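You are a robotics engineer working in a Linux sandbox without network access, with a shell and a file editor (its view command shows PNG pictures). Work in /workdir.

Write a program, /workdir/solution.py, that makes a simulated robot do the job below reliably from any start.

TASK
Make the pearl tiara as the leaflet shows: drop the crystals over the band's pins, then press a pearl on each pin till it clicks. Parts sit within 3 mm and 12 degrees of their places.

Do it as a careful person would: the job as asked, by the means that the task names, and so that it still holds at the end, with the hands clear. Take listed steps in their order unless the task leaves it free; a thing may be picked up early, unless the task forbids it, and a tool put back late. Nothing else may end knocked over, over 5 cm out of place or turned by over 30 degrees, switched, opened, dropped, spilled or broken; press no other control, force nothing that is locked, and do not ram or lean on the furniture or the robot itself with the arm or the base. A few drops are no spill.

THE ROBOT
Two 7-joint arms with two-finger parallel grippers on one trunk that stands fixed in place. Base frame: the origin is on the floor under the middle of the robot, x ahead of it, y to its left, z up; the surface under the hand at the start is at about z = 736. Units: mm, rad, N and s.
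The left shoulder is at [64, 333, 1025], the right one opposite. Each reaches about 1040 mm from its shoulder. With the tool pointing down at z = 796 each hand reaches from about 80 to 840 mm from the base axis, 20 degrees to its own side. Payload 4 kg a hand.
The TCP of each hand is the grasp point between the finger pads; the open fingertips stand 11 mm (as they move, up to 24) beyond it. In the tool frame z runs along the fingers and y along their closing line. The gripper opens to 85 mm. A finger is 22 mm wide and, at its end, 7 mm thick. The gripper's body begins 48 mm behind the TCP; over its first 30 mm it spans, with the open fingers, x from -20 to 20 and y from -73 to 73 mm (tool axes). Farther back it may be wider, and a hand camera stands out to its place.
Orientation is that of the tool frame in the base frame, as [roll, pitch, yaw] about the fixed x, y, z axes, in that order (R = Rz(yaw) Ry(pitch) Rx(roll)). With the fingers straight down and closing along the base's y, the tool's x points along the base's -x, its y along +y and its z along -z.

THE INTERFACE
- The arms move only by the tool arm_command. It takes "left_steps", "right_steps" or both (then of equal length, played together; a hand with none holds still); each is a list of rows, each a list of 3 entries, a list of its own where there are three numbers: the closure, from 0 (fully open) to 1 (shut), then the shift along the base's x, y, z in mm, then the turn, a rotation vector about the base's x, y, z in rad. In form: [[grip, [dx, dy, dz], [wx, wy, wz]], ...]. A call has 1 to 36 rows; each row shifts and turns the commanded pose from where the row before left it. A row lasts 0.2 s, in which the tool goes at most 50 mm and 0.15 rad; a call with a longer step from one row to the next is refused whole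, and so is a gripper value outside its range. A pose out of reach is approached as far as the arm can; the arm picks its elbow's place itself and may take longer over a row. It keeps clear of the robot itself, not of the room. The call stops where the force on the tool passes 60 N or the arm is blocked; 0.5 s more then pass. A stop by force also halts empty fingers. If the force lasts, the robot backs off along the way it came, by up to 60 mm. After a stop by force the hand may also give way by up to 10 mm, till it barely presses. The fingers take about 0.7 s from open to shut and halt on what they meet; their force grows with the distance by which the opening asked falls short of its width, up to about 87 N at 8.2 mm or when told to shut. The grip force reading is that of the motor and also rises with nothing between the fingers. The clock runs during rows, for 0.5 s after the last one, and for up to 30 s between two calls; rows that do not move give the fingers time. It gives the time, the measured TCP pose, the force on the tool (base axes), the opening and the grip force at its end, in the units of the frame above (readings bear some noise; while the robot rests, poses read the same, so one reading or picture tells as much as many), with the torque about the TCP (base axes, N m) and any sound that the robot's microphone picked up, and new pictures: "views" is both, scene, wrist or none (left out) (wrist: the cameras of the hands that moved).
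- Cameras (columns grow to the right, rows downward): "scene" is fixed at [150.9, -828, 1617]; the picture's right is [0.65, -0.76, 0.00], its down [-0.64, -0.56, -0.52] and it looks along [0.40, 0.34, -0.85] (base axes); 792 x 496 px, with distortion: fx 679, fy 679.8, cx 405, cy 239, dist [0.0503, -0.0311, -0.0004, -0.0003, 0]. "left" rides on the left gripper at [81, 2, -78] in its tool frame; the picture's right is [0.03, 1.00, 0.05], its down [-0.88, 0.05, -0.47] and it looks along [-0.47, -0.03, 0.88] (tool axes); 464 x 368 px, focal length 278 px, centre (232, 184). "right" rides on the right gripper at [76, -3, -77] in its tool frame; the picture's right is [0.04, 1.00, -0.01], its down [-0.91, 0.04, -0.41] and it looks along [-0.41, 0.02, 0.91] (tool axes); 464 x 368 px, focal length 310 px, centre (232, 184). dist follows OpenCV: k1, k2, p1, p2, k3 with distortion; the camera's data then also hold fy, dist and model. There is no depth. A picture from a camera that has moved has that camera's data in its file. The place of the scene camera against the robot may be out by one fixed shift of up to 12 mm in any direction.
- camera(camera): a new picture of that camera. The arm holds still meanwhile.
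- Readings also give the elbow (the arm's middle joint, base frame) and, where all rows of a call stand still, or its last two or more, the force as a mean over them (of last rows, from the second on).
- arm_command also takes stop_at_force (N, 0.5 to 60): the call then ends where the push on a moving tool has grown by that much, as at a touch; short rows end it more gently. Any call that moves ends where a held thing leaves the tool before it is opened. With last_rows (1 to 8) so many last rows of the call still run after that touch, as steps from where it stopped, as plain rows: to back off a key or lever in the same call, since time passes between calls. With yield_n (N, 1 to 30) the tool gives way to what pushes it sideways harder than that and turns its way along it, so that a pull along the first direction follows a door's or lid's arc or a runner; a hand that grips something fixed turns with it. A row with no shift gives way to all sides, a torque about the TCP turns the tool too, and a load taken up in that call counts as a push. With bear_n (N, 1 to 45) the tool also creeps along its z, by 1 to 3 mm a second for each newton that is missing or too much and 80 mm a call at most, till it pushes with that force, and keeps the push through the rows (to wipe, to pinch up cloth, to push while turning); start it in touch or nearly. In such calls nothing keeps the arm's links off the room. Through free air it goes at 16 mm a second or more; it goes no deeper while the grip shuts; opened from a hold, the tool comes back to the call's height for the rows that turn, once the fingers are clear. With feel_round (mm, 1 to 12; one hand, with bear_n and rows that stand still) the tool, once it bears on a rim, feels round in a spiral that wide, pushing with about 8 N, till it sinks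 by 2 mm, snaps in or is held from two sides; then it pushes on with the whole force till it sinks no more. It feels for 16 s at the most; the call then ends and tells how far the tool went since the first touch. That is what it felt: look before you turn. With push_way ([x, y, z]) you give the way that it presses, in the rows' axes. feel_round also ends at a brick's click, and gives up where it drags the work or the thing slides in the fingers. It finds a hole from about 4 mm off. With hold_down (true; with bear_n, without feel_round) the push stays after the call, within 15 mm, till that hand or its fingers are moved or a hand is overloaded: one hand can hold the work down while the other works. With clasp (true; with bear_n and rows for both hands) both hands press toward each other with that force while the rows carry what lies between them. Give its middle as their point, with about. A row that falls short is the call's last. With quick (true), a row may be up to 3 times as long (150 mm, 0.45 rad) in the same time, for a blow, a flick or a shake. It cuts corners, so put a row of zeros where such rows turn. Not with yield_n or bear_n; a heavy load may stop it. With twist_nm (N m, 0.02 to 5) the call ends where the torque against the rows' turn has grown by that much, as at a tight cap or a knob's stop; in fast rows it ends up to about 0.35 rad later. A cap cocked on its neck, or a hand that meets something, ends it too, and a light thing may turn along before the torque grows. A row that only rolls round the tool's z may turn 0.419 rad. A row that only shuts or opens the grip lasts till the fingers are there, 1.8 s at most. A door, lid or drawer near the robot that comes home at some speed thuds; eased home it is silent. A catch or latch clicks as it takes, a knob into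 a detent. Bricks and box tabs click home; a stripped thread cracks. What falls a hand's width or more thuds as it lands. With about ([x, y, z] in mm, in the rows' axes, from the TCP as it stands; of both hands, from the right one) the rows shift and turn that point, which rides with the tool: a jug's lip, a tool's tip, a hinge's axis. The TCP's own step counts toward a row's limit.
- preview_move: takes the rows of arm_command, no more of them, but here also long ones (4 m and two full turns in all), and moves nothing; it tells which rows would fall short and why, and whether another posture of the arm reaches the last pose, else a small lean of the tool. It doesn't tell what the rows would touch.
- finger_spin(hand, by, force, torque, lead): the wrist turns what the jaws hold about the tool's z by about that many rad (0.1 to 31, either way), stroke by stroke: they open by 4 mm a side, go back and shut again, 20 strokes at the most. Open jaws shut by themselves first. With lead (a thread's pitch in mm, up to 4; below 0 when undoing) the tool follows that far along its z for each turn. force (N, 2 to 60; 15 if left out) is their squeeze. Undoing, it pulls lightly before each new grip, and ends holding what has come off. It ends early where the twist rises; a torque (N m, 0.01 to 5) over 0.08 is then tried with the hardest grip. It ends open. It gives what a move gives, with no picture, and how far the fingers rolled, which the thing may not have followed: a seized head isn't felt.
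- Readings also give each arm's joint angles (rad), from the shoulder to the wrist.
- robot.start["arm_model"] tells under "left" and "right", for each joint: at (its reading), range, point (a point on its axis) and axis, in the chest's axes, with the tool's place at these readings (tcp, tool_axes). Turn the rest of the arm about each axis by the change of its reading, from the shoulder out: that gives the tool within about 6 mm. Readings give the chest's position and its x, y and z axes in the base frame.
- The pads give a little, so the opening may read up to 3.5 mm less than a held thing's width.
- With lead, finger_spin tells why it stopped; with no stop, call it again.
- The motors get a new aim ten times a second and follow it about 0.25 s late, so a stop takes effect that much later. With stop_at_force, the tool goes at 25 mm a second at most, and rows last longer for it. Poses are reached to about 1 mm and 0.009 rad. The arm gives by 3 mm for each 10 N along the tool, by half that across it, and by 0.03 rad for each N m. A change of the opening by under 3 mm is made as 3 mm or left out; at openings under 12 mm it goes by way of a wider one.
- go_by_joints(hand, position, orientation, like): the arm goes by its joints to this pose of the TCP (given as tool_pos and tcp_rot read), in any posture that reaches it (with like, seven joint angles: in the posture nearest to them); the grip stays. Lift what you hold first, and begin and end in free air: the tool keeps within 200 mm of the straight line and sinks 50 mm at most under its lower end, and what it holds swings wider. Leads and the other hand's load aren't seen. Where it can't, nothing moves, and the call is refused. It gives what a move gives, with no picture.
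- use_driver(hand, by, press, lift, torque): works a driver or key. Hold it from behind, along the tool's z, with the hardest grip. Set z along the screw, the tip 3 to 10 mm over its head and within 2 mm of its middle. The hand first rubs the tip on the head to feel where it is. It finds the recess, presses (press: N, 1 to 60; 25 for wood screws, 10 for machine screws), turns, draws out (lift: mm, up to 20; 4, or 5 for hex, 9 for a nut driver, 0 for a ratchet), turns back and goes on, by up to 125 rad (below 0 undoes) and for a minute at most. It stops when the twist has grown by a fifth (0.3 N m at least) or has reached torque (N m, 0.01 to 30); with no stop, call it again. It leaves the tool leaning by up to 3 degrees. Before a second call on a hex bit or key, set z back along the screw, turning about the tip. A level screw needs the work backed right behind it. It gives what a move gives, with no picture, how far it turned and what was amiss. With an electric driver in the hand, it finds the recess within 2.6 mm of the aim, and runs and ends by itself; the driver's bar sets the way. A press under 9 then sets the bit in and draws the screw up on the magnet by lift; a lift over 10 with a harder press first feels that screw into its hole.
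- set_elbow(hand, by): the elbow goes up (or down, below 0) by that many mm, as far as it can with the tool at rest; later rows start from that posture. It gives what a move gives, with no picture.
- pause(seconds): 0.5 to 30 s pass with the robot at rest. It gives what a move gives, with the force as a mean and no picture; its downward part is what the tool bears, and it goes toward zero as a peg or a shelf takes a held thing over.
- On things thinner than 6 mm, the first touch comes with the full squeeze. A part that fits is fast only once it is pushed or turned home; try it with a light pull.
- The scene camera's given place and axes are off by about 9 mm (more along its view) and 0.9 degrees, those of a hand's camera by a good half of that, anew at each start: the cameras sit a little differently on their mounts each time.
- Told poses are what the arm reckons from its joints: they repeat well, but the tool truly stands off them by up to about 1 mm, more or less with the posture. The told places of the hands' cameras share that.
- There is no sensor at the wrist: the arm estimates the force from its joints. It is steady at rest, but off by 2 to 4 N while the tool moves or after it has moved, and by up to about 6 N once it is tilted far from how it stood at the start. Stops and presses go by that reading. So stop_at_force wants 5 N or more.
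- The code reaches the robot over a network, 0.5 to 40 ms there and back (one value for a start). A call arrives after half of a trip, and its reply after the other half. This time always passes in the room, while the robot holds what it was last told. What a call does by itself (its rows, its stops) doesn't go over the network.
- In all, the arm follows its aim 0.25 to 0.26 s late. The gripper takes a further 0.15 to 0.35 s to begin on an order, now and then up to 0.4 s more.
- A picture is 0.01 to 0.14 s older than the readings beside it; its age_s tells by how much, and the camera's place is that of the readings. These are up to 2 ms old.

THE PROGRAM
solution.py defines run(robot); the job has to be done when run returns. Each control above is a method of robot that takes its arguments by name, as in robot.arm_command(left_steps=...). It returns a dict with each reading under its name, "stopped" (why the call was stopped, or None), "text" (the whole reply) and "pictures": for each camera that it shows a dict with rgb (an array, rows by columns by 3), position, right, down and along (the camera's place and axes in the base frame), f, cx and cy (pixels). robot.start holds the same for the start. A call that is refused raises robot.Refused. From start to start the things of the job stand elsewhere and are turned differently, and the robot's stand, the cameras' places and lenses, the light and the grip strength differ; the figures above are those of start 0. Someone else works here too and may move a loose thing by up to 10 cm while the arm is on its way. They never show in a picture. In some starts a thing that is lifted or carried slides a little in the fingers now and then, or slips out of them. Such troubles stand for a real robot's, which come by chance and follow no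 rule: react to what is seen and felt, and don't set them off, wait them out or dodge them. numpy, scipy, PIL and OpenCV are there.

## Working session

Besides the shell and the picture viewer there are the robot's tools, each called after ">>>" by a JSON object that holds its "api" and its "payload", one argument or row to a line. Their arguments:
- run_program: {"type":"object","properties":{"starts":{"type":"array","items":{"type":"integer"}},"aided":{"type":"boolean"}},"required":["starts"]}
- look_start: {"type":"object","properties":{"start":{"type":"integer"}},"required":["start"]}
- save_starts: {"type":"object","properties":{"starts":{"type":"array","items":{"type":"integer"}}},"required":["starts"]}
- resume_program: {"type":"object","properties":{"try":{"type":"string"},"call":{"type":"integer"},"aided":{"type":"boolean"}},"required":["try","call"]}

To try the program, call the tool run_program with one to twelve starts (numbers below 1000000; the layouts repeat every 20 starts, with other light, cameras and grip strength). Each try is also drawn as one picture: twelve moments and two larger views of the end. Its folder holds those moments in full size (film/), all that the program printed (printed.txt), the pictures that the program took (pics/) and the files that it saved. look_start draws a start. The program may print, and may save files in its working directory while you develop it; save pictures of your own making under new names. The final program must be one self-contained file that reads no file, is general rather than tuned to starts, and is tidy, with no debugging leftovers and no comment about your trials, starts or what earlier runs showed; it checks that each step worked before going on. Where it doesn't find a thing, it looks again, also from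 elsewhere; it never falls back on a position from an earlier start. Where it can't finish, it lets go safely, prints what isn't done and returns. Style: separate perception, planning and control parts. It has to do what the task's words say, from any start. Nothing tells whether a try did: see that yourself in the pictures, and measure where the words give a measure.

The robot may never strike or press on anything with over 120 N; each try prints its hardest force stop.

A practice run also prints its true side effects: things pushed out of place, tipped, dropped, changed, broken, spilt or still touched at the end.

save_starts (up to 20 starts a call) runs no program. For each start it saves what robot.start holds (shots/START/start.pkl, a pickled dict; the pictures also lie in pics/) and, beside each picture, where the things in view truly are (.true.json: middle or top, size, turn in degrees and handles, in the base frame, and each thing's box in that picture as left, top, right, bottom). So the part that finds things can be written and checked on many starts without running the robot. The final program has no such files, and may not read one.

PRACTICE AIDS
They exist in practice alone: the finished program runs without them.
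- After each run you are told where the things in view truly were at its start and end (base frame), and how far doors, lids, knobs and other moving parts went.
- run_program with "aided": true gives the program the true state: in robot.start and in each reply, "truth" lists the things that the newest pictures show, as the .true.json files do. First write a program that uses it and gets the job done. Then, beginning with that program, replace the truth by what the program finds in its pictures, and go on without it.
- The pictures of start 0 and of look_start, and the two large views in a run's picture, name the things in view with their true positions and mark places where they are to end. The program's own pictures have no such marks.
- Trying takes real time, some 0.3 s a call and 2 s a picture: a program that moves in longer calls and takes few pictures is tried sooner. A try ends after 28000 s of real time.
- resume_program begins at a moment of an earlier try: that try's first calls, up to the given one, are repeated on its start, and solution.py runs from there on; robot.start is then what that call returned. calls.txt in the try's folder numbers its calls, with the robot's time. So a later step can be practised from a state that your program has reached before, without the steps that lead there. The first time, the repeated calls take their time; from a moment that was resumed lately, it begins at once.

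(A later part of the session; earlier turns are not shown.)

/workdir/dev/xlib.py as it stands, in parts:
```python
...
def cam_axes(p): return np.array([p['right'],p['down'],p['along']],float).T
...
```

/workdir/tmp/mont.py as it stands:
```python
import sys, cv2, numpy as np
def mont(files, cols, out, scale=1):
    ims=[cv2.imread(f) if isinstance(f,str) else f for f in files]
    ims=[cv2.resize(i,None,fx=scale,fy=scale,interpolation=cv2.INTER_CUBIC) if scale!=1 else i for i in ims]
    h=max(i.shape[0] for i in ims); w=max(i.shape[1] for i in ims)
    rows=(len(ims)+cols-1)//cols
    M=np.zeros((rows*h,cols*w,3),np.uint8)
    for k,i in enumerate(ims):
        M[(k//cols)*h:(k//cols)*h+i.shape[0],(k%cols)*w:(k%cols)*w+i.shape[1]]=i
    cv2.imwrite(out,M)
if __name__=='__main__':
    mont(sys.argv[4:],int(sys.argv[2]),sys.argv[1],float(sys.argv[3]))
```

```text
[0.122, 0.682, 0.752, 1.904, -1.049, 0.644, -1.963] ["right joints allow a turn about the tool's z of: [1.222, -6.283]"]
band 16.0 [ 587.8 -496.8  838.7] [-3.14, -0.004, -2.47] F [-1.1 -1.4 -1.8] w 85.2 0.1 None
[0.08, 0.859, 0.721, 1.415, -0.593, 1.089, -1.724] ["right joints allow a turn about the tool's z of: [1.571, -5.934]"]
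band 17.8 [ 590.5 -488.6  839. ] [-3.142, 0.004, -1.852] F [-1.4  0.8  0.2] w 85.2 0.1 None
[0.012, 0.822, 0.564, 1.41, -0.473, 1.047, -1.206] ["right joints allow a turn about the tool's z of: [2.269, -5.236]"]
band 19.7 [ 608.7 -479.3  832.5] [-3.14, -0.351, -2.472] F [-0.2 -0.1 -1.7] w 85.2 0.0 None
[0.192, 1.089, 0.826, 1.035, -0.415, 1.426, -2.014] ["right joints allow a turn about the tool's z of: [1.222, -5.76]"]
band 22.0 [ 587.5 -527.9  827.9] [2.793, -0.171, 3.026] F [-1.   0.9  1.9] w 85.2 0.0 None
[-0.209, 1.096, 0.757, 1.005, -0.838, 1.625, -2.405] ["right joints allow a turn about the tool's z of: [0.698, -6.283]"]
band 23.9 [ 595.6 -473.6  835.4] [-2.792, -0.183, 3.028] F [-0.5 -0.1 -0.9] w 85.2 0.1 None
[0.375, 1.1, 1.047, 1.227, -0.522, 1.3, -2.7] ["right joints allow a turn about the tool's z of: [0.524, -6.283]"]
band 26.5 [ 586.  -519.1  833.3] [3.138, -0.345, 2.248] F [0.4 0.6 0.6] w 85.2 0.0 None
[-0.005, 1.351, 1.497, 0.965, -1.323, 1.981, -3.06] ["right joints allow a turn about the tool's z of: [0.0, -6.283]"]
band 27.8 [ 569.8 -496.9  838.9] [-3.14, -0.002, 2.245] F [ 0.5 -1.5  0.4] w 85.2 0.0 None
[0.335, 1.281, 1.599, 1.496, -1.281, 1.62, -2.868] ["right joints allow a turn about the tool's z of: [0.175, -6.283]"]
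band 29.2 [ 566.6 -492.2  837.5] [-3.136, 0.002, 2.009] F [-1.4 -0.7  0.8] w 85.2 0.1 None
[0.33, 1.457, 1.847, 1.513, -1.464, 1.848, -3.061] ["right joints allow a turn about the tool's z of: [0.0, -6.283]"]

start 13: the program ran to its end; ended at 32 s after 17 calls; force stops 0; side effects: none; picture: runs/004_start13/film.png
truly, at the start (base frame, mm): green tiara crystal middle [542.0, -302.0, 764.0], turned 174.0 degrees; green tiara crystal middle [795.0, -524.0, 764.0], turned 132.0 degrees; pink tiara crystal middle [682.0, -543.0, 764.0], turned 62.0 degrees; large blue tiara crystal middle [740.0, -484.0, 765.0], turned -52.0 degrees; large blue tiara crystal middle [656.0, -287.0, 765.0], turned -132.0 degrees; green tiara crystal middle [683.0, -289.0, 764.0], turned -3.0 degrees; pink tiara crystal middle [704.0, -529.0, 764.0], turned -7.0 degrees; green tiara crystal middle [667.0, -580.0, 764.0], turned -138.0 degrees; round tiara pearl middle [757.0, -537.0, 765.0], turned -162.0 degrees; round tiara pearl middle [578.0, -278.0, 765.0], turned -33.0 degrees; round tiara pearl middle [729.0, -580.0, 765.0], turned -25.0 degrees; tiara drop pearl middle [589.0, -344.0, 769.0], turned 85.0 degrees; round tiara pearl middle [802.0, -475.0, 765.0], turned 122.0 degrees; round tiara pearl middle [621.0, -301.0, 765.0], turned 139.0 degrees; round tiara pearl middle [664.0, -254.0, 765.0], turned -99.0 degrees; green leaf stone middle [463.0, 55.0, 765.0], turned -38.0 degrees
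truly, at the end (base frame, mm): green tiara crystal middle [542.0, -302.0, 764.0], turned 174.0 degrees; green tiara crystal middle [795.0, -524.0, 764.0], turned 132.0 degrees; pink tiara crystal middle [682.0, -543.0, 764.0], turned 62.0 degrees; large blue tiara crystal middle [740.0, -484.0, 765.0], turned -52.0 degrees; large blue tiara crystal middle [656.0, -287.0, 765.0], turned -132.0 degrees; green tiara crystal middle [683.0, -289.0, 764.0], turned -3.0 degrees; pink tiara crystal middle [704.0, -529.0, 764.0], turned -7.0 degrees; green tiara crystal middle [667.0, -580.0, 764.0], turned -138.0 degrees; round tiara pearl middle [757.0, -537.0, 765.0], turned -162.0 degrees; round tiara pearl middle [578.0, -278.0, 765.0], turned -33.0 degrees; round tiara pearl middle [729.0, -580.0, 765.0], turned -25.0 degrees; tiara drop pearl middle [589.0, -344.0, 769.0], turned 85.0 degrees; round tiara pearl middle [802.0, -475.0, 765.0], turned 122.0 degrees; round tiara pearl middle [621.0, -301.0, 765.0], turned 139.0 degrees; round tiara pearl middle [664.0, -254.0, 765.0], turned -99.0 degrees; tiara band middle [666.0, -421.0, 780.0], turned -65.0 degrees
 [ 610.9 -321.   840.3] [-3.14, -0.176, -2.702] F [-0.1 -2.  -0.2] w 85.1 0.1 None
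side 10.7 [ 660.2 -298.2  840.6] [3.14, -0.004, -2.698] F [0.7 0.1 0.4] w 85.1 0.1 None
band 12.7 [ 692.5 -400.6  829.9] [3.137, -0.344, -2.693] F [ 0.5 -0.4 -0.8] w 85.1 0.1 None
[-0.016, 1.393, 0.504, 0.103, -0.323, 1.96, -2.588] ["right joints allow a turn about the tool's z of: [0.349, -5.585]"]
band 14.7 [ 674.2 -438.8  830.5] [-3.14, -0.005, -2.704] F [0.5 0.  0. ] w 85.1 0.1 None
[0.035, 0.967, 0.482, 1.082, -0.421, 1.185, -2.281] ["right joints allow a turn about the tool's z of: [0.873, -6.109]"]
band 16.0 [ 654.7 -447.8  823.9] [-3.141, 0.319, -2.702] F [ 0.5 -0.7  0.4] w 85.1 0.0 None
[-0.141, 0.785, 0.281, 1.522, -0.654, 0.721, -1.911] ["right joints allow a turn about the tool's z of: [1.396, -6.283]"]
band 18.1 [ 687.8 -434.3  830.2] [3.14, 0.002, -1.907] F [ 0.7 -0.4 -0.1] w 85.1 0.1 None
[-0.044, 0.977, 0.3, 1.009, -0.267, 1.19, -1.592] ["right joints allow a turn about the tool's z of: [1.745, -5.236]"]
band 20.0 [ 693.  -424.1  830.1] [3.141, -0.002, -1.307] F [ 0.9 -0.5 -0.4] w 85.1 0.1 None
[-0.079, 0.979, 0.173, 0.988, -0.152, 1.185, -1.075] ["right joints allow a turn about the tool's z of: [2.269, -4.712]"]
band 21.9 [ 694.8 -410.7  829.4] [-3.138, -0.351, -1.916] F [-0.4 -1.3 -0.4] w 85.1 0.1 None
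[0.188, 1.107, 0.478, 0.826, -0.089, 1.361, -1.833] ["right joints allow a turn about the tool's z of: [1.396, -5.236]"]
band 23.8 [ 692.1 -439.2  823.4] [2.936, -0.201, -2.407] F [ 1.   0.  -0.7] w 85.1 0.0 None
[-0.155, 1.424, 0.384, 0.024, -0.354, 1.981, -2.255] ["right joints allow a turn about the tool's z of: [0.698, -5.236]"]
band 26.0 [ 675.1 -410.4  832.8] [-2.791, -0.176, -2.7] F [ 0.  -1.3 -0.4] w 85.1 0.0 None
[0.351, 1.011, 0.658, 1.147, -0.173, 1.087, -2.553] ["right joints allow a turn about the tool's z of: [0.873, -6.283]"]
band 28.8 [ 681.8 -437.1  829.4] [-3.098, -0.305, 2.915] F [-0.1 -1.   1.3] w 85.1 0.0 None
[-0.049, 1.388, 1.283, 0.241, -1.183, 1.983, -3.063] ["right joints allow a turn about the tool's z of: [0.0, -6.109]"]
band 30.5 [ 661.1 -432.4  830.3] [3.141, 0.0, 2.801] F [ 0.6 -1.1  0.7] w 85.1 0.1 None
[0.335, 1.239, 1.389, 1.176, -1.196, 1.538, -2.677] ["right joints allow a turn about the tool's z of: [0.349, -6.283]"]
band 32.0 [ 656.9 -426.6  830.5] [3.138, 0.003, 2.361] F [ 0.4 -0.8  0.3] w 85.1 0.0 None
[0.367, 1.433, 1.758, 1.208, -1.508, 1.791, -3.06] ["right joints allow a turn about the tool's z of: [0.0, -6.109]"]

start 17: the program ran to its end; ended at 33 s after 17 calls; force stops 0; side effects: none; picture: runs/004_start17/film.png
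truly, at the start (base frame, mm): green tiara crystal middle [711.0, -274.0, 761.0], turned 90.0 degrees; green tiara crystal middle [662.0, -249.0, 761.0], turned 51.0 degrees; pink tiara crystal middle [743.0, -596.0, 761.0], turned -89.0 degrees; large blue tiara crystal middle [679.0, -593.0, 762.0], turned -160.0 degrees; large blue tiara crystal middle [643.0, -576.0, 762.0], turned 1.0 degrees; green tiara crystal middle [682.0, -550.0, 761.0], turned -128.0 degrees; pink tiara crystal middle [747.0, -523.0, 761.0], turned -50.0 degrees; green tiara crystal middle [649.0, -538.0, 761.0], turned -20.0 degrees; round tiara pearl middle [799.0, -517.0, 762.0], turned 158.0 degrees; round tiara pearl middle [628.0, -294.0, 762.0], turned -62.0 degrees; round tiara pearl middle [601.0, -253.0, 762.0], turned -57.0 degrees; tiara drop pearl middle [612.0, -334.0, 766.0], turned -160.0 degrees; round tiara pearl middle [784.0, -571.0, 762.0], turned 162.0 degrees; round tiara pearl middle [716.0, -245.0, 762.0], turned -90.0 degrees; round tiara pearl middle [739.0, -269.0, 762.0], turned 60.0 degrees; green leaf stone middle [522.0, 112.0, 761.0], turned -75.0 degrees
truly, at the end (base frame, mm): green tiara crystal middle [711.0, -274.0, 761.0], turned 90.0 degrees; pink tiara crystal middle [743.0, -596.0, 761.0], turned -89.0 degrees; large blue tiara crystal middle [679.0, -593.0, 762.0], turned -160.0 degrees; large blue tiara crystal middle [643.0, -576.0, 762.0], turned 1.0 degrees; green tiara crystal middle [682.0, -550.0, 761.0], turned -128.0 degrees; pink tiara crystal middle [747.0, -523.0, 761.0], turned -50.0 degrees; green tiara crystal middle [649.0, -538.0, 761.0], turned -20.0 degrees; round tiara pearl middle [799.0, -517.0, 762.0], turned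 158.0 degrees; round tiara pearl middle [628.0, -294.0, 762.0], turned -62.0 degrees; round tiara pearl middle [601.0, -253.0, 762.0], turned -57.0 degrees; tiara drop pearl middle [612.0, -334.0, 766.0], turned -160.0 degrees; round tiara pearl middle [784.0, -571.0, 762.0], turned 162.0 degrees; round tiara pearl middle [716.0, -245.0, 762.0], turned -90.0 degrees; tiara band middle [675.0, -424.0, 777.0], turned -81.0 degrees; blue project board middle [698.0, -421.0, 754.0], turned -81.0 degrees; blue petal stone middle [621.0, -164.0, 761.0], turned -50.0 degrees
ne
side 9.0 [ 658.8 -275.5  843.6] [3.138, -0.167, -2.986] F [ 0.7  0.1 -0.4] w 85.3 0.1 None
side 10.1 [ 712.4 -267.   847. ] [-3.142, -0.004, -2.984] F [1.5 1.1 0.1] w 85.3 0.1 None
band 11.9 [ 712.9 -344.4  835.3] [-3.142, -0.242, -2.986] F [ 0.9  1.  -0.3] w 85.3 0.0 None
[0.009, 1.393, 0.597, 0.047, -0.55, 1.95, -2.955] ["right joints allow a turn about the tool's z of: [0.0, -5.934]"]
band 14.0 [ 683.1 -409.1  836.3] [-3.141, -0.002, -2.986] F [0.5 0.4 0.1] w 85.3 0.1 None
[0.15, 1.004, 0.668, 1.059, -0.581, 1.253, -2.532] ["right joints allow a turn about the tool's z of: [0.698, -6.283]"]
band 15.3 [ 660.3 -413.4  835.2] [-3.141, 0.318, -2.986] F [ 1.   0.7 -0.3] w 85.3 0.0 None
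[0.124, 0.771, 0.532, 1.587, -0.794, 0.698, -2.182] ["right joints allow a turn about the tool's z of: [1.047, -6.283]"]
band 18.2 [ 673.1 -409.1  835.9] [-3.138, -0.004, -2.202] F [ 1.2 -0.4 -0.4] w 85.3 0.1 None
[0.093, 0.948, 0.494, 1.112, -0.426, 1.176, -1.819] ["right joints allow a turn about the tool's z of: [1.396, -5.585]"]
band 19.9 [ 667.5 -415.2  836.6] [-3.141, -0.002, -1.592] F [0.7 1.3 0.1] w 85.3 0.0 None
[0.023, 0.918, 0.353, 1.133, -0.305, 1.14, -1.264] ["right joints allow a turn about the tool's z of: [2.094, -4.887]"]
band 22.6 [ 687.  -389.6  830.1] [3.14, -0.349, -2.204] F [ 1.2 -0.1 -0.4] w 85.3 0.1 None
[0.201, 1.185, 0.613, 0.668, -0.262, 1.559, -2.065] ["right joints allow a turn about the tool's z of: [1.047, -5.411]"]
band 26.7 [ 695.4 -424.3  832.5] [2.873, -0.18, -2.834] F [ 1.7  0.7 -0.2] w 85.3 0.1 None
[-0.199, 1.412, 1.052, 0.03, -1.206, 2.002, -2.679] ["right joints allow a turn about the tool's z of: [0.349, -5.585]"]
band 28.9 [ 691.8 -382.5  825.6] [-2.796, -0.173, -2.988] F [ 0.4 -0.8  0.5] w 85.3 0.0 None
[0.464, 1.347, 1.405, 0.866, -0.911, 1.555, -2.573] ["right joints allow a turn about the tool's z of: [0.349, 0.0]"]
band 31.1 [ 700.8 -406.4  826.6] [-2.986, -0.223, 2.899] F [ 1.2  0.6 -0.2] w 85.3 0.1 None
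[0.103, 1.433, 1.705, 0.349, -1.482, 1.963, -3.07] ["right joints allow a turn about the tool's z of: [0.0, -6.109]"]
band 32.6 [ 690.6 -416.4  837.8] [3.138, 0.005, 2.514] F [ 0.5  0.  -0.9] w 85.3 0.0 None
[0.325, 1.382, 1.669, 1.035, -1.461, 1.745, -3.04] ["right joints allow a turn about the tool's z of: [0.0, -6.109]"]
band 33.3 [ 691.  -416.4  837.3] [3.138, 0.005, 2.498] F [0.7 0.3 0.7] w 85.3 0.1 None
[0.323, 1.396, 1.695, 1.035, -1.487, 1.761, -3.054] ["right joints allow a turn about the tool's z of: [0.0, -6.109]"]

start 18: the program ran to its end; ended at 28 s after 17 calls; force stops 0; side effects: none; picture: runs/004_start18/film.png
truly, at the start (base frame, mm): green tiara crystal middle [513.0, -633.0, 756.0], turned -4.0 degrees; green tiara crystal middle [581.0, -585.0, 756.0], turned 104.0 degrees; pink tiara crystal middle [669.0, -578.0, 756.0], turned -13.0 degrees; large blue tiara crystal middle [497.0, -370.0, 758.0], turned -129.0 degrees; large blue tiara crystal middle [498.0, -279.0, 758.0], turned 84.0 degrees; green tiara crystal middle [588.0, -336.0, 756.0], turned -85.0 degrees; pink tiara crystal middle [532.0, -585.0, 756.0], turned 106.0 degrees; green tiara crystal middle [533.0, -330.0, 756.0], turned -4.0 degrees; round tiara pearl middle [623.0, -344.0, 758.0], turned 148.0 degrees; round tiara pearl middle [544.0, -290.0, 758.0], turned -174.0 degrees; round tiara pearl middle [535.0, -661.0, 758.0], turned -139.0 degrees; tiara drop pearl middle [633.0, -289.0, 762.0], turned -54.0 degrees; round tiara pearl middle [616.0, -636.0, 758.0], turned -88.0 degrees; round tiara pearl middle [659.0, -622.0, 758.0], turned -121.0 degrees; round tiara pearl middle [479.0, -578.0, 758.0], turned 3.0 degrees; tiara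 band middle [551.0, -467.0, 773.0], turned -90.0 degrees
truly, at the end (base frame, mm): green tiara crystal middle [513.0, -633.0, 756.0], turned -4.0 degrees; green tiara crystal middle [581.0, -585.0, 756.0], turned 104.0 degrees; pink tiara crystal middle [669.0, -578.0, 756.0], turned -13.0 degrees; large blue tiara crystal middle [497.0, -370.0, 758.0], turned -129.0 degrees; large blue tiara crystal middle [498.0, -279.0, 758.0], turned 84.0 degrees; green tiara crystal middle [588.0, -336.0, 756.0], turned -85.0 degrees; pink tiara crystal middle [532.0, -585.0, 756.0], turned 106.0 degrees; green tiara crystal middle [533.0, -330.0, 756.0], turned -4.0 degrees; round tiara pearl middle [623.0, -344.0, 758.0], turned 148.0 degrees; round tiara pearl middle [544.0, -290.0, 758.0], turned -174.0 degrees; round tiara pearl middle [535.0, -661.0, 758.0], turned -139.0 degrees; tiara drop pearl middle [633.0, -289.0, 762.0], turned -54.0 degrees; round tiara pearl middle [616.0, -636.0, 758.0], turned -88.0 degrees; round tiara pearl middle [659.0, -622.0, 758.0], turned -121.0 degrees; round tiara pearl middle [479.0, -578.0, 758.0], turned 3.0 degrees; tiara band middle [551.0, -467.0, 773.0], turned -90.0 degrees
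.3 0.0 None
side 7.2 [ 544.8 -346.1  838.2] [-3.14, -0.169, 3.138] F [ 1.3 -1.1  0.2] w 85.3 0.0 None
side 8.3 [ 600.5 -346.8  835.2] [-3.136, 0.0, 3.138] F [-1.1 -0.4  0.1] w 85.3 0.1 None
band 9.9 [ 580.  -482.3  825.5] [-3.141, -0.439, 3.133] F [ 1.2 -1.6  0.7] w 85.3 0.1 None
[-0.075, 1.121, 0.459, 0.84, -0.258, 1.66, -2.74] ["right joints allow a turn about the tool's z of: [0.349, -6.283]"]
band 11.4 [ 551.9 -480.9  826.5] [3.138, 0.0, 3.136] F [ 3.4 -1.  -0.3] w 85.3 0.0 None
[-0.019, 0.75, 0.471, 1.578, -0.405, 0.913, -2.515] ["right joints allow a turn about the tool's z of: [1.047, -6.283]"]
band 12.7 [ 532.  -481.5  818.5] [3.14, 0.313, 3.133] F [ 1.2  0.3 -1.3] w 85.3 0.1 None
[-0.241, 0.588, 0.202, 1.979, -0.682, 0.367, -2.142] ["right joints allow a turn about the tool's z of: [1.396, -6.283]"]
band 14.8 [ 558.9 -491.1  825.7] [-3.14, -0.002, -2.36] F [-1.3 -0.4 -1.2] w 85.3 0.1 None
[-0.148, 0.745, 0.276, 1.536, -0.236, 0.894, -1.855] ["right joints allow a turn about the tool's z of: [1.745, -5.934]"]
band 16.6 [ 566.7 -492.3  826.3] [-3.14, 0.002, -1.745] F [ 1.4 -1.9  0.3] w 85.3 0.0 None
[-0.26, 0.749, 0.089, 1.503, -0.08, 0.894, -1.368] ["right joints allow a turn about the tool's z of: [2.443, -5.236]"]
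band 18.6 [ 574.8 -473.3  826.9] [-3.14, -0.349, -2.368] F [ 0.5 -0.8 -1.4] w 85.3 0.0 None
[0.093, 0.922, 0.426, 1.253, -0.049, 1.213, -2.136] ["right joints allow a turn about the tool's z of: [1.222, -5.934]"]
band 20.9 [ 562.  -504.1  821.9] [2.789, -0.173, 3.138] F [0.2 1.7 0.3] w 85.3 0.1 None
[-0.3, 0.983, 0.38, 1.136, -0.524, 1.443, -2.433] ["right joints allow a turn about the tool's z of: [0.698, -6.283]"]
band 22.9 [ 563.5 -458.6  825.2] [-2.791, -0.174, 3.133] F [ 0.5 -0.4 -1.5] w 85.3 0.1 None
[0.33, 0.913, 0.693, 1.438, -0.18, 1.045, -2.847] ["right joints allow a turn about the tool's z of: [0.349, -6.283]"]
band 25.2 [ 569.1 -486.8  826.9] [-3.14, -0.351, 2.351] F [-0.8 -0.4  0. ] w 85.3 0.0 None
[0.016, 1.14, 1.014, 1.091, -0.887, 1.684, -3.065] ["right joints allow a turn about the tool's z of: [0.0, -6.283]"]
band 26.5 [ 552.9 -471.2  826.1] [3.136, 0.005, 2.351] F [ 1.5 -1.1 -1.5] w 85.3 0.1 None
[0.326, 0.972, 1.133, 1.609, -0.944, 1.187, -2.911] ["right joints allow a turn about the tool's z of: [0.175, -6.283]"]
band 27.6 [ 554.6 -468.6  825.2] [-3.14, 0.004, 2.14] F [ 0.  -1.2  0.1] w 85.3 0.0 None
[0.379, 1.075, 1.295, 1.6, -1.063, 1.312, -3.06] ["right joints allow a turn about the tool's z of: [0.0, -6.283]"]
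```

```bash
cd /workdir && python3 - <<'E'
import pickle,cv2,sys
sys.path.insert(0,'tmp')
from mont import mont
I=[]
for s in (2,4,7,9,13,17,18):
    L=pickle.load(open(f'runs/004_start{s}/log.pkl','rb'))
    ims=[o['pictures']['right']['rgb'][...,::-1] for o in L]
    if s in (4,7,9,13,17): I+=[ims[k] for k in (3,7,8,11)]
mont(I,4,'tmp/a.png',1)
L=pickle.load(open(f'runs/004_start17/log.pkl','rb'))
print([t for t in L[-1]['truth'] if 'board' in t['name'] or 'band' in t['name']])
E
```

```text
[{'name': 'tiara band', 'centre': [675.0, -424.0, 777.0], 'size': [136.0, 94.0, 43.0], 'yaw': -81.0, 'tilt': 0, 'foot_top_z': [756.0, 799.0]}]
```

View /workdir/tmp/a.png

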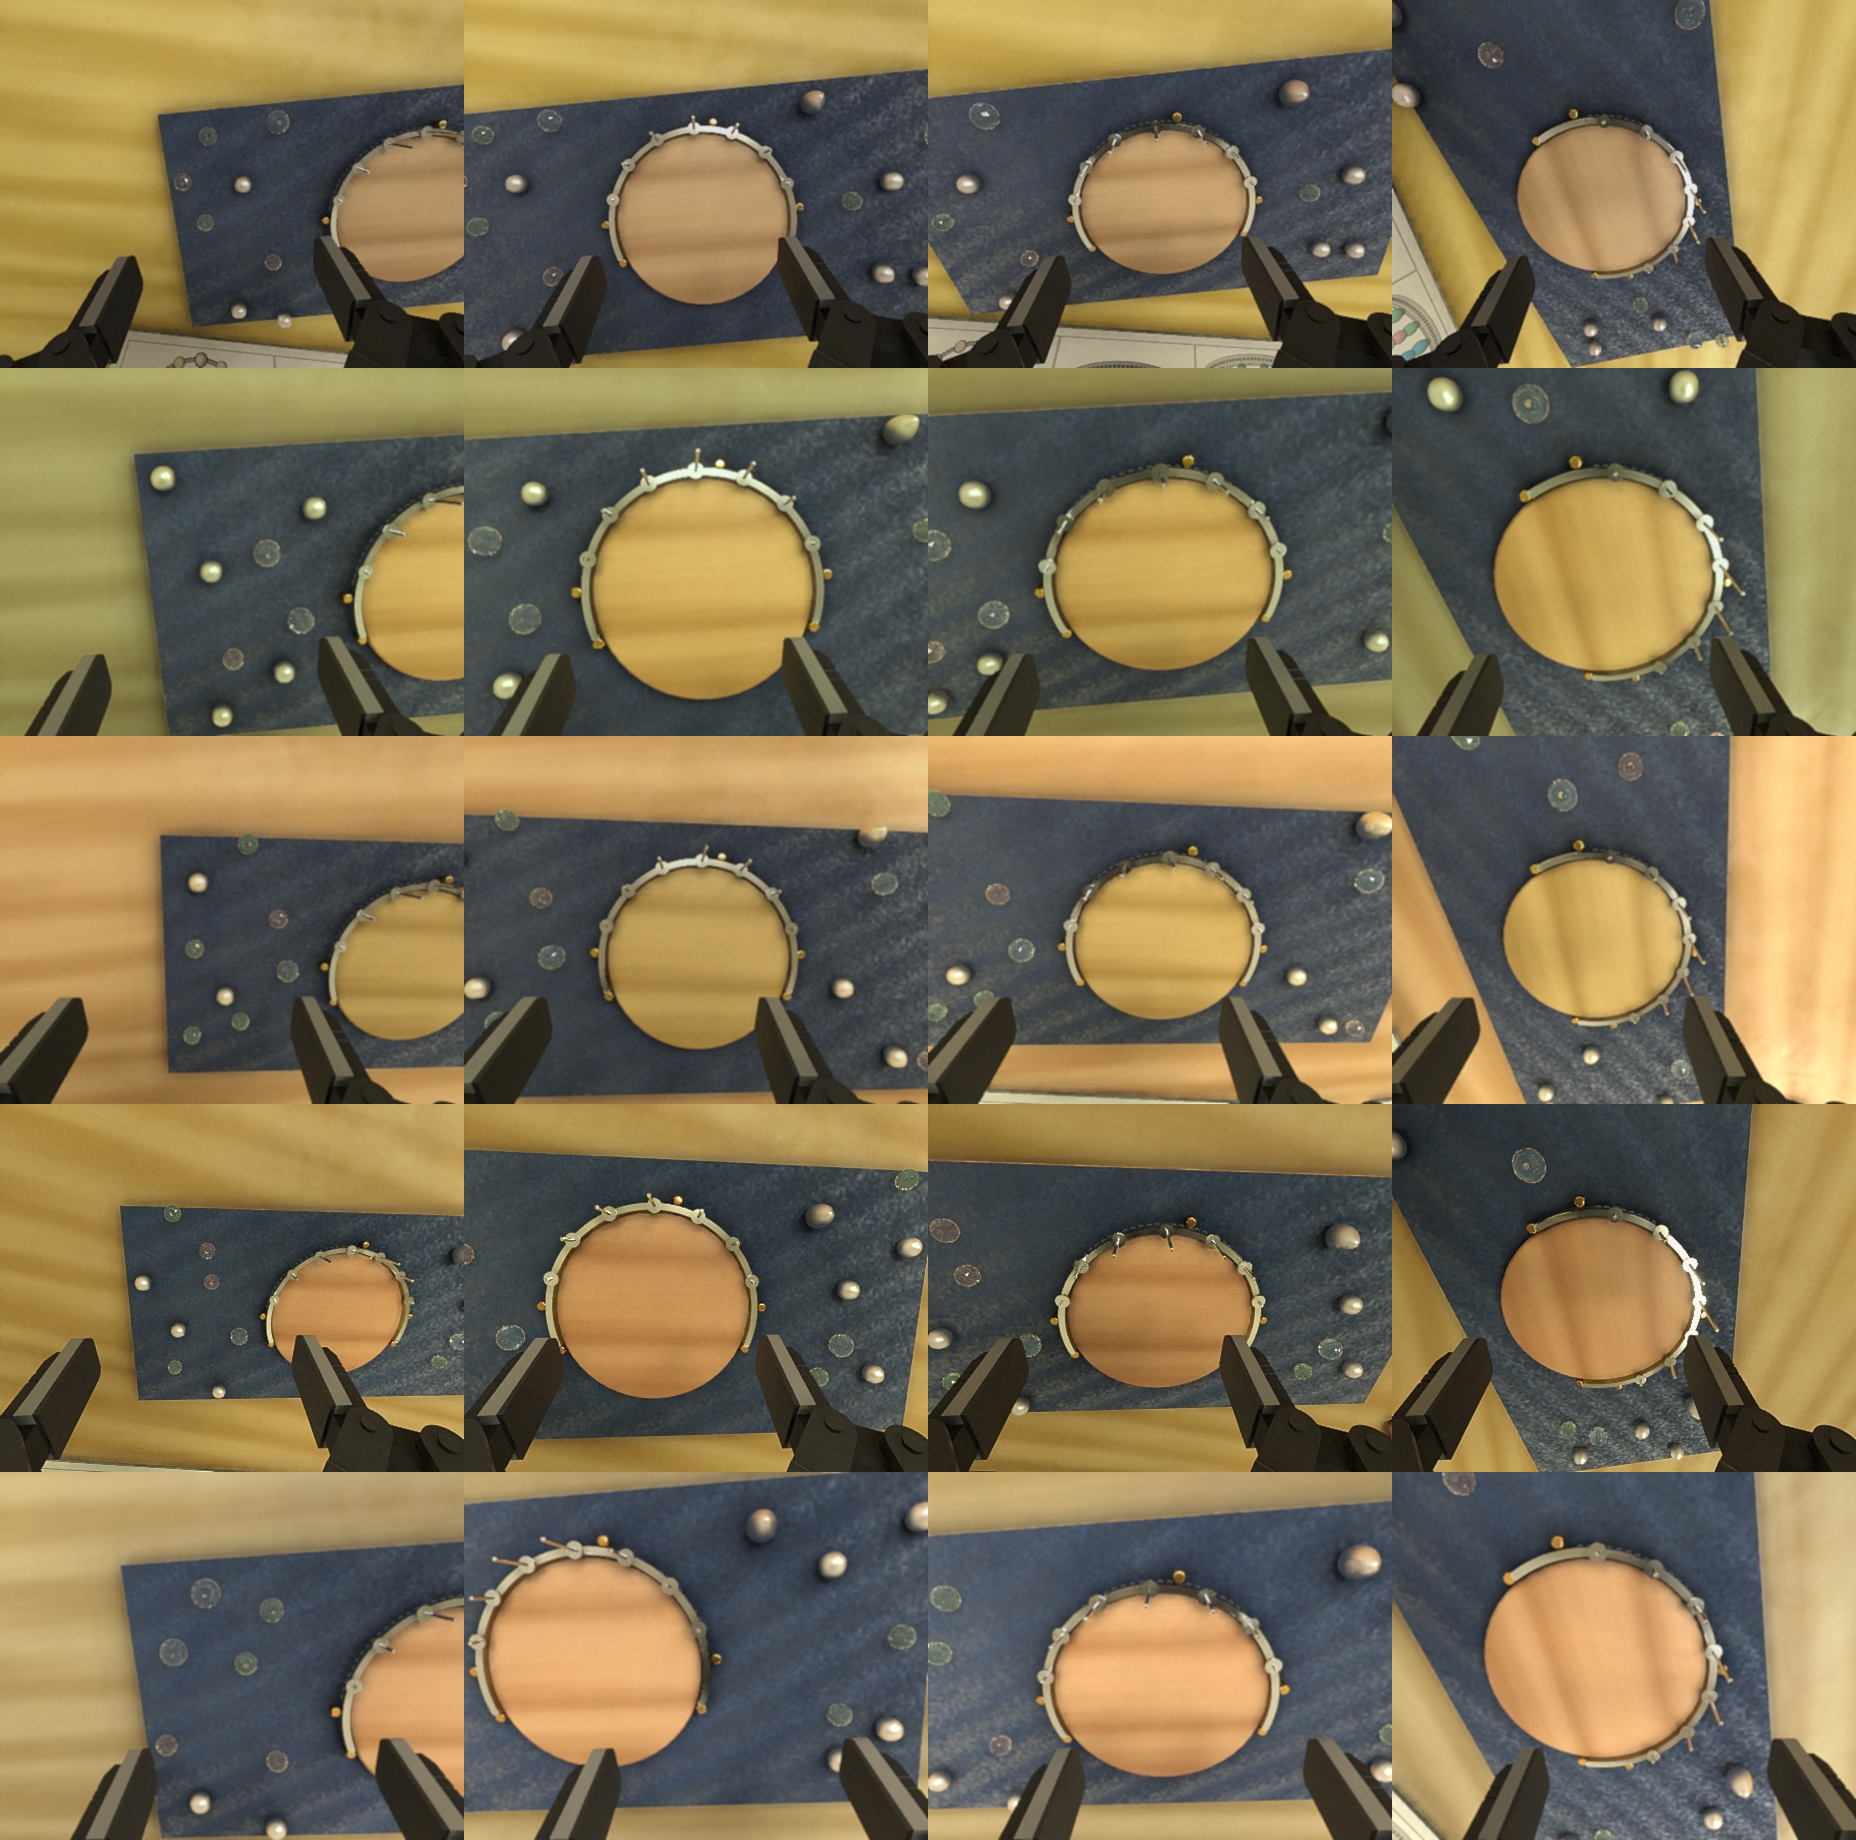

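```bash
cd /workdir && cat > tmp/ba0.py <<'E'
import sys,pickle
sys.path.insert(0,'dev');sys.path.insert(0,'tmp')
from xlib import *
from scipy.optimize import least_squares
L=pickle.load(open('runs/002_start0/log.pkl','rb'))
P=[L[k]['pictures']['right'] for k in (5,6,7)]
off=[(95,185,0),(95,190,600),(95,205,1200)]
pts={
'c0':[(646,147),(652,779),(649,1395)],'t0':[(643,326),(643,1051),(641,1724)],
'c-1':[(379,190),(396,804),(380,1414)],'t-1':[(331,332),(356,1020),(348,1668)],
'c1':[(906,207),(909,820),(913,1428)],'t1':[(946,351),(933,1035),(931,1682)],
'c-2':[(171,316),(205,889),(193,1474)],'t-2':[(126,409),(175,1012),(167,1615)],
'c2':[(1097,345),(1084,917),(1089,1498)],'t2':[(1136,437),(1108,1036),(1106,1635)],
'c3':[(1185,521),(1150,1025),(1150,1577)],'t3':[(1203,555),None,(1156,1620)],
'c-3':[(66,494),(127,998),(120,1552)],'t-3':[None,(116,1040),(112,1597)],
'peg':[(787,97),(795,724),(796,1341)],
}
for n,l in pts.items():
    A=np.zeros((3,3));b=np.zeros(3);rays=[]
    for p,o,q in zip(P,off,l):
        if q is None: continue
        u=o[0]+(q[0]+.5)/5;v=o[1]+(q[1]-o[2]+.5)/5
        d=cam_axes(p)@[(u-p['cx'])/p['f'],(v-p['cy'])/p['f'],1];d/=np.linalg.norm(d)
        M=np.eye(3)-np.outer(d,d);A+=M;b+=M@p['position'];rays.append((M,p['position']))
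    X=np.linalg.solve(A,b); pts[n]=X
    print(n,X,[round(np.linalg.norm(M@(X-c)),2) for M,c in rays])
C=np.array([pts[f'c{i}'] for i in range(-3,4)])
r=least_squares(lambda x:np.linalg.norm(C[:,:2]-x[:2],axis=1)-x[2],[530,-515,60]);print(r.x,r.fun)
print(np.degrees(np.arctan2(C[:,1]-r.x[1],-(C[:,0]-r.x[0]))))
from mont import mont
L=pickle.load(open('runs/004_start0/log.pkl','rb'))
ims=[o['pictures']['right']['rgb'][...,::-1] for o in L]
mont([ims[7][90:350,95:365],ims[11][75:335,90:360],ims[13][90:350,95:365],ims[17][75:335,100:370]],2,'tmp/a.png',3.5)
E
python3 tmp/ba0.py
```

```text
c0 [ 465.1  -506.36  758.56] [np.float64(0.17), np.float64(0.36), np.float64(0.2)]
t0 [ 464.18 -506.09  789.13] [np.float64(0.21), np.float64(0.34), np.float64(0.13)]
c-1 [ 466.74 -533.38  758.58] [np.float64(0.21), np.float64(0.08), np.float64(0.17)]
t-1 [ 465.67 -532.9   783.66] [np.float64(0.21), np.float64(0.27), np.float64(0.1)]
c1 [ 474.99 -481.01  758.45] [np.float64(0.13), np.float64(0.11), np.float64(0.22)]
t1 [ 473.85 -481.1   783.52] [np.float64(0.04), np.float64(0.07), np.float64(0.1)]
c-2 [ 478.64 -557.43  759.18] [np.float64(0.35), np.float64(0.33), np.float64(0.09)]
t-2 [ 478.43 -556.98  774.28] [np.float64(0.21), np.float64(0.22), np.float64(0.06)]
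c2 [ 493.72 -462.14  759.09] [np.float64(0.17), np.float64(0.21), np.float64(0.3)]
t2 [ 493.45 -462.26  773.81] [np.float64(0.01), np.float64(0.07), np.float64(0.08)]
c3 [ 518.05 -452.84  759.5 ] [np.float64(0.1), np.float64(0.29), np.float64(0.31)]
t3 [ 517.96 -452.65  764.83] [np.float64(0.06), np.float64(0.06)]
c-3 [ 499.61 -574.29  759.58] [np.float64(0.48), np.float64(0.25), np.float64(0.26)]
t-3 [ 499.43 -574.21  765.09] [np.float64(0.05), np.float64(0.05)]
peg [ 463.5  -491.84  754.13] [np.float64(0.04), np.float64(0.15), np.float64(0.13)]
[ 529.15 -516.6    64.82] [-0.    0.12 -0.19  0.04 -0.01  0.15 -0.1 ]
[-62.88 -38.95 -15.05   9.09  33.31  56.95  80.13]
```

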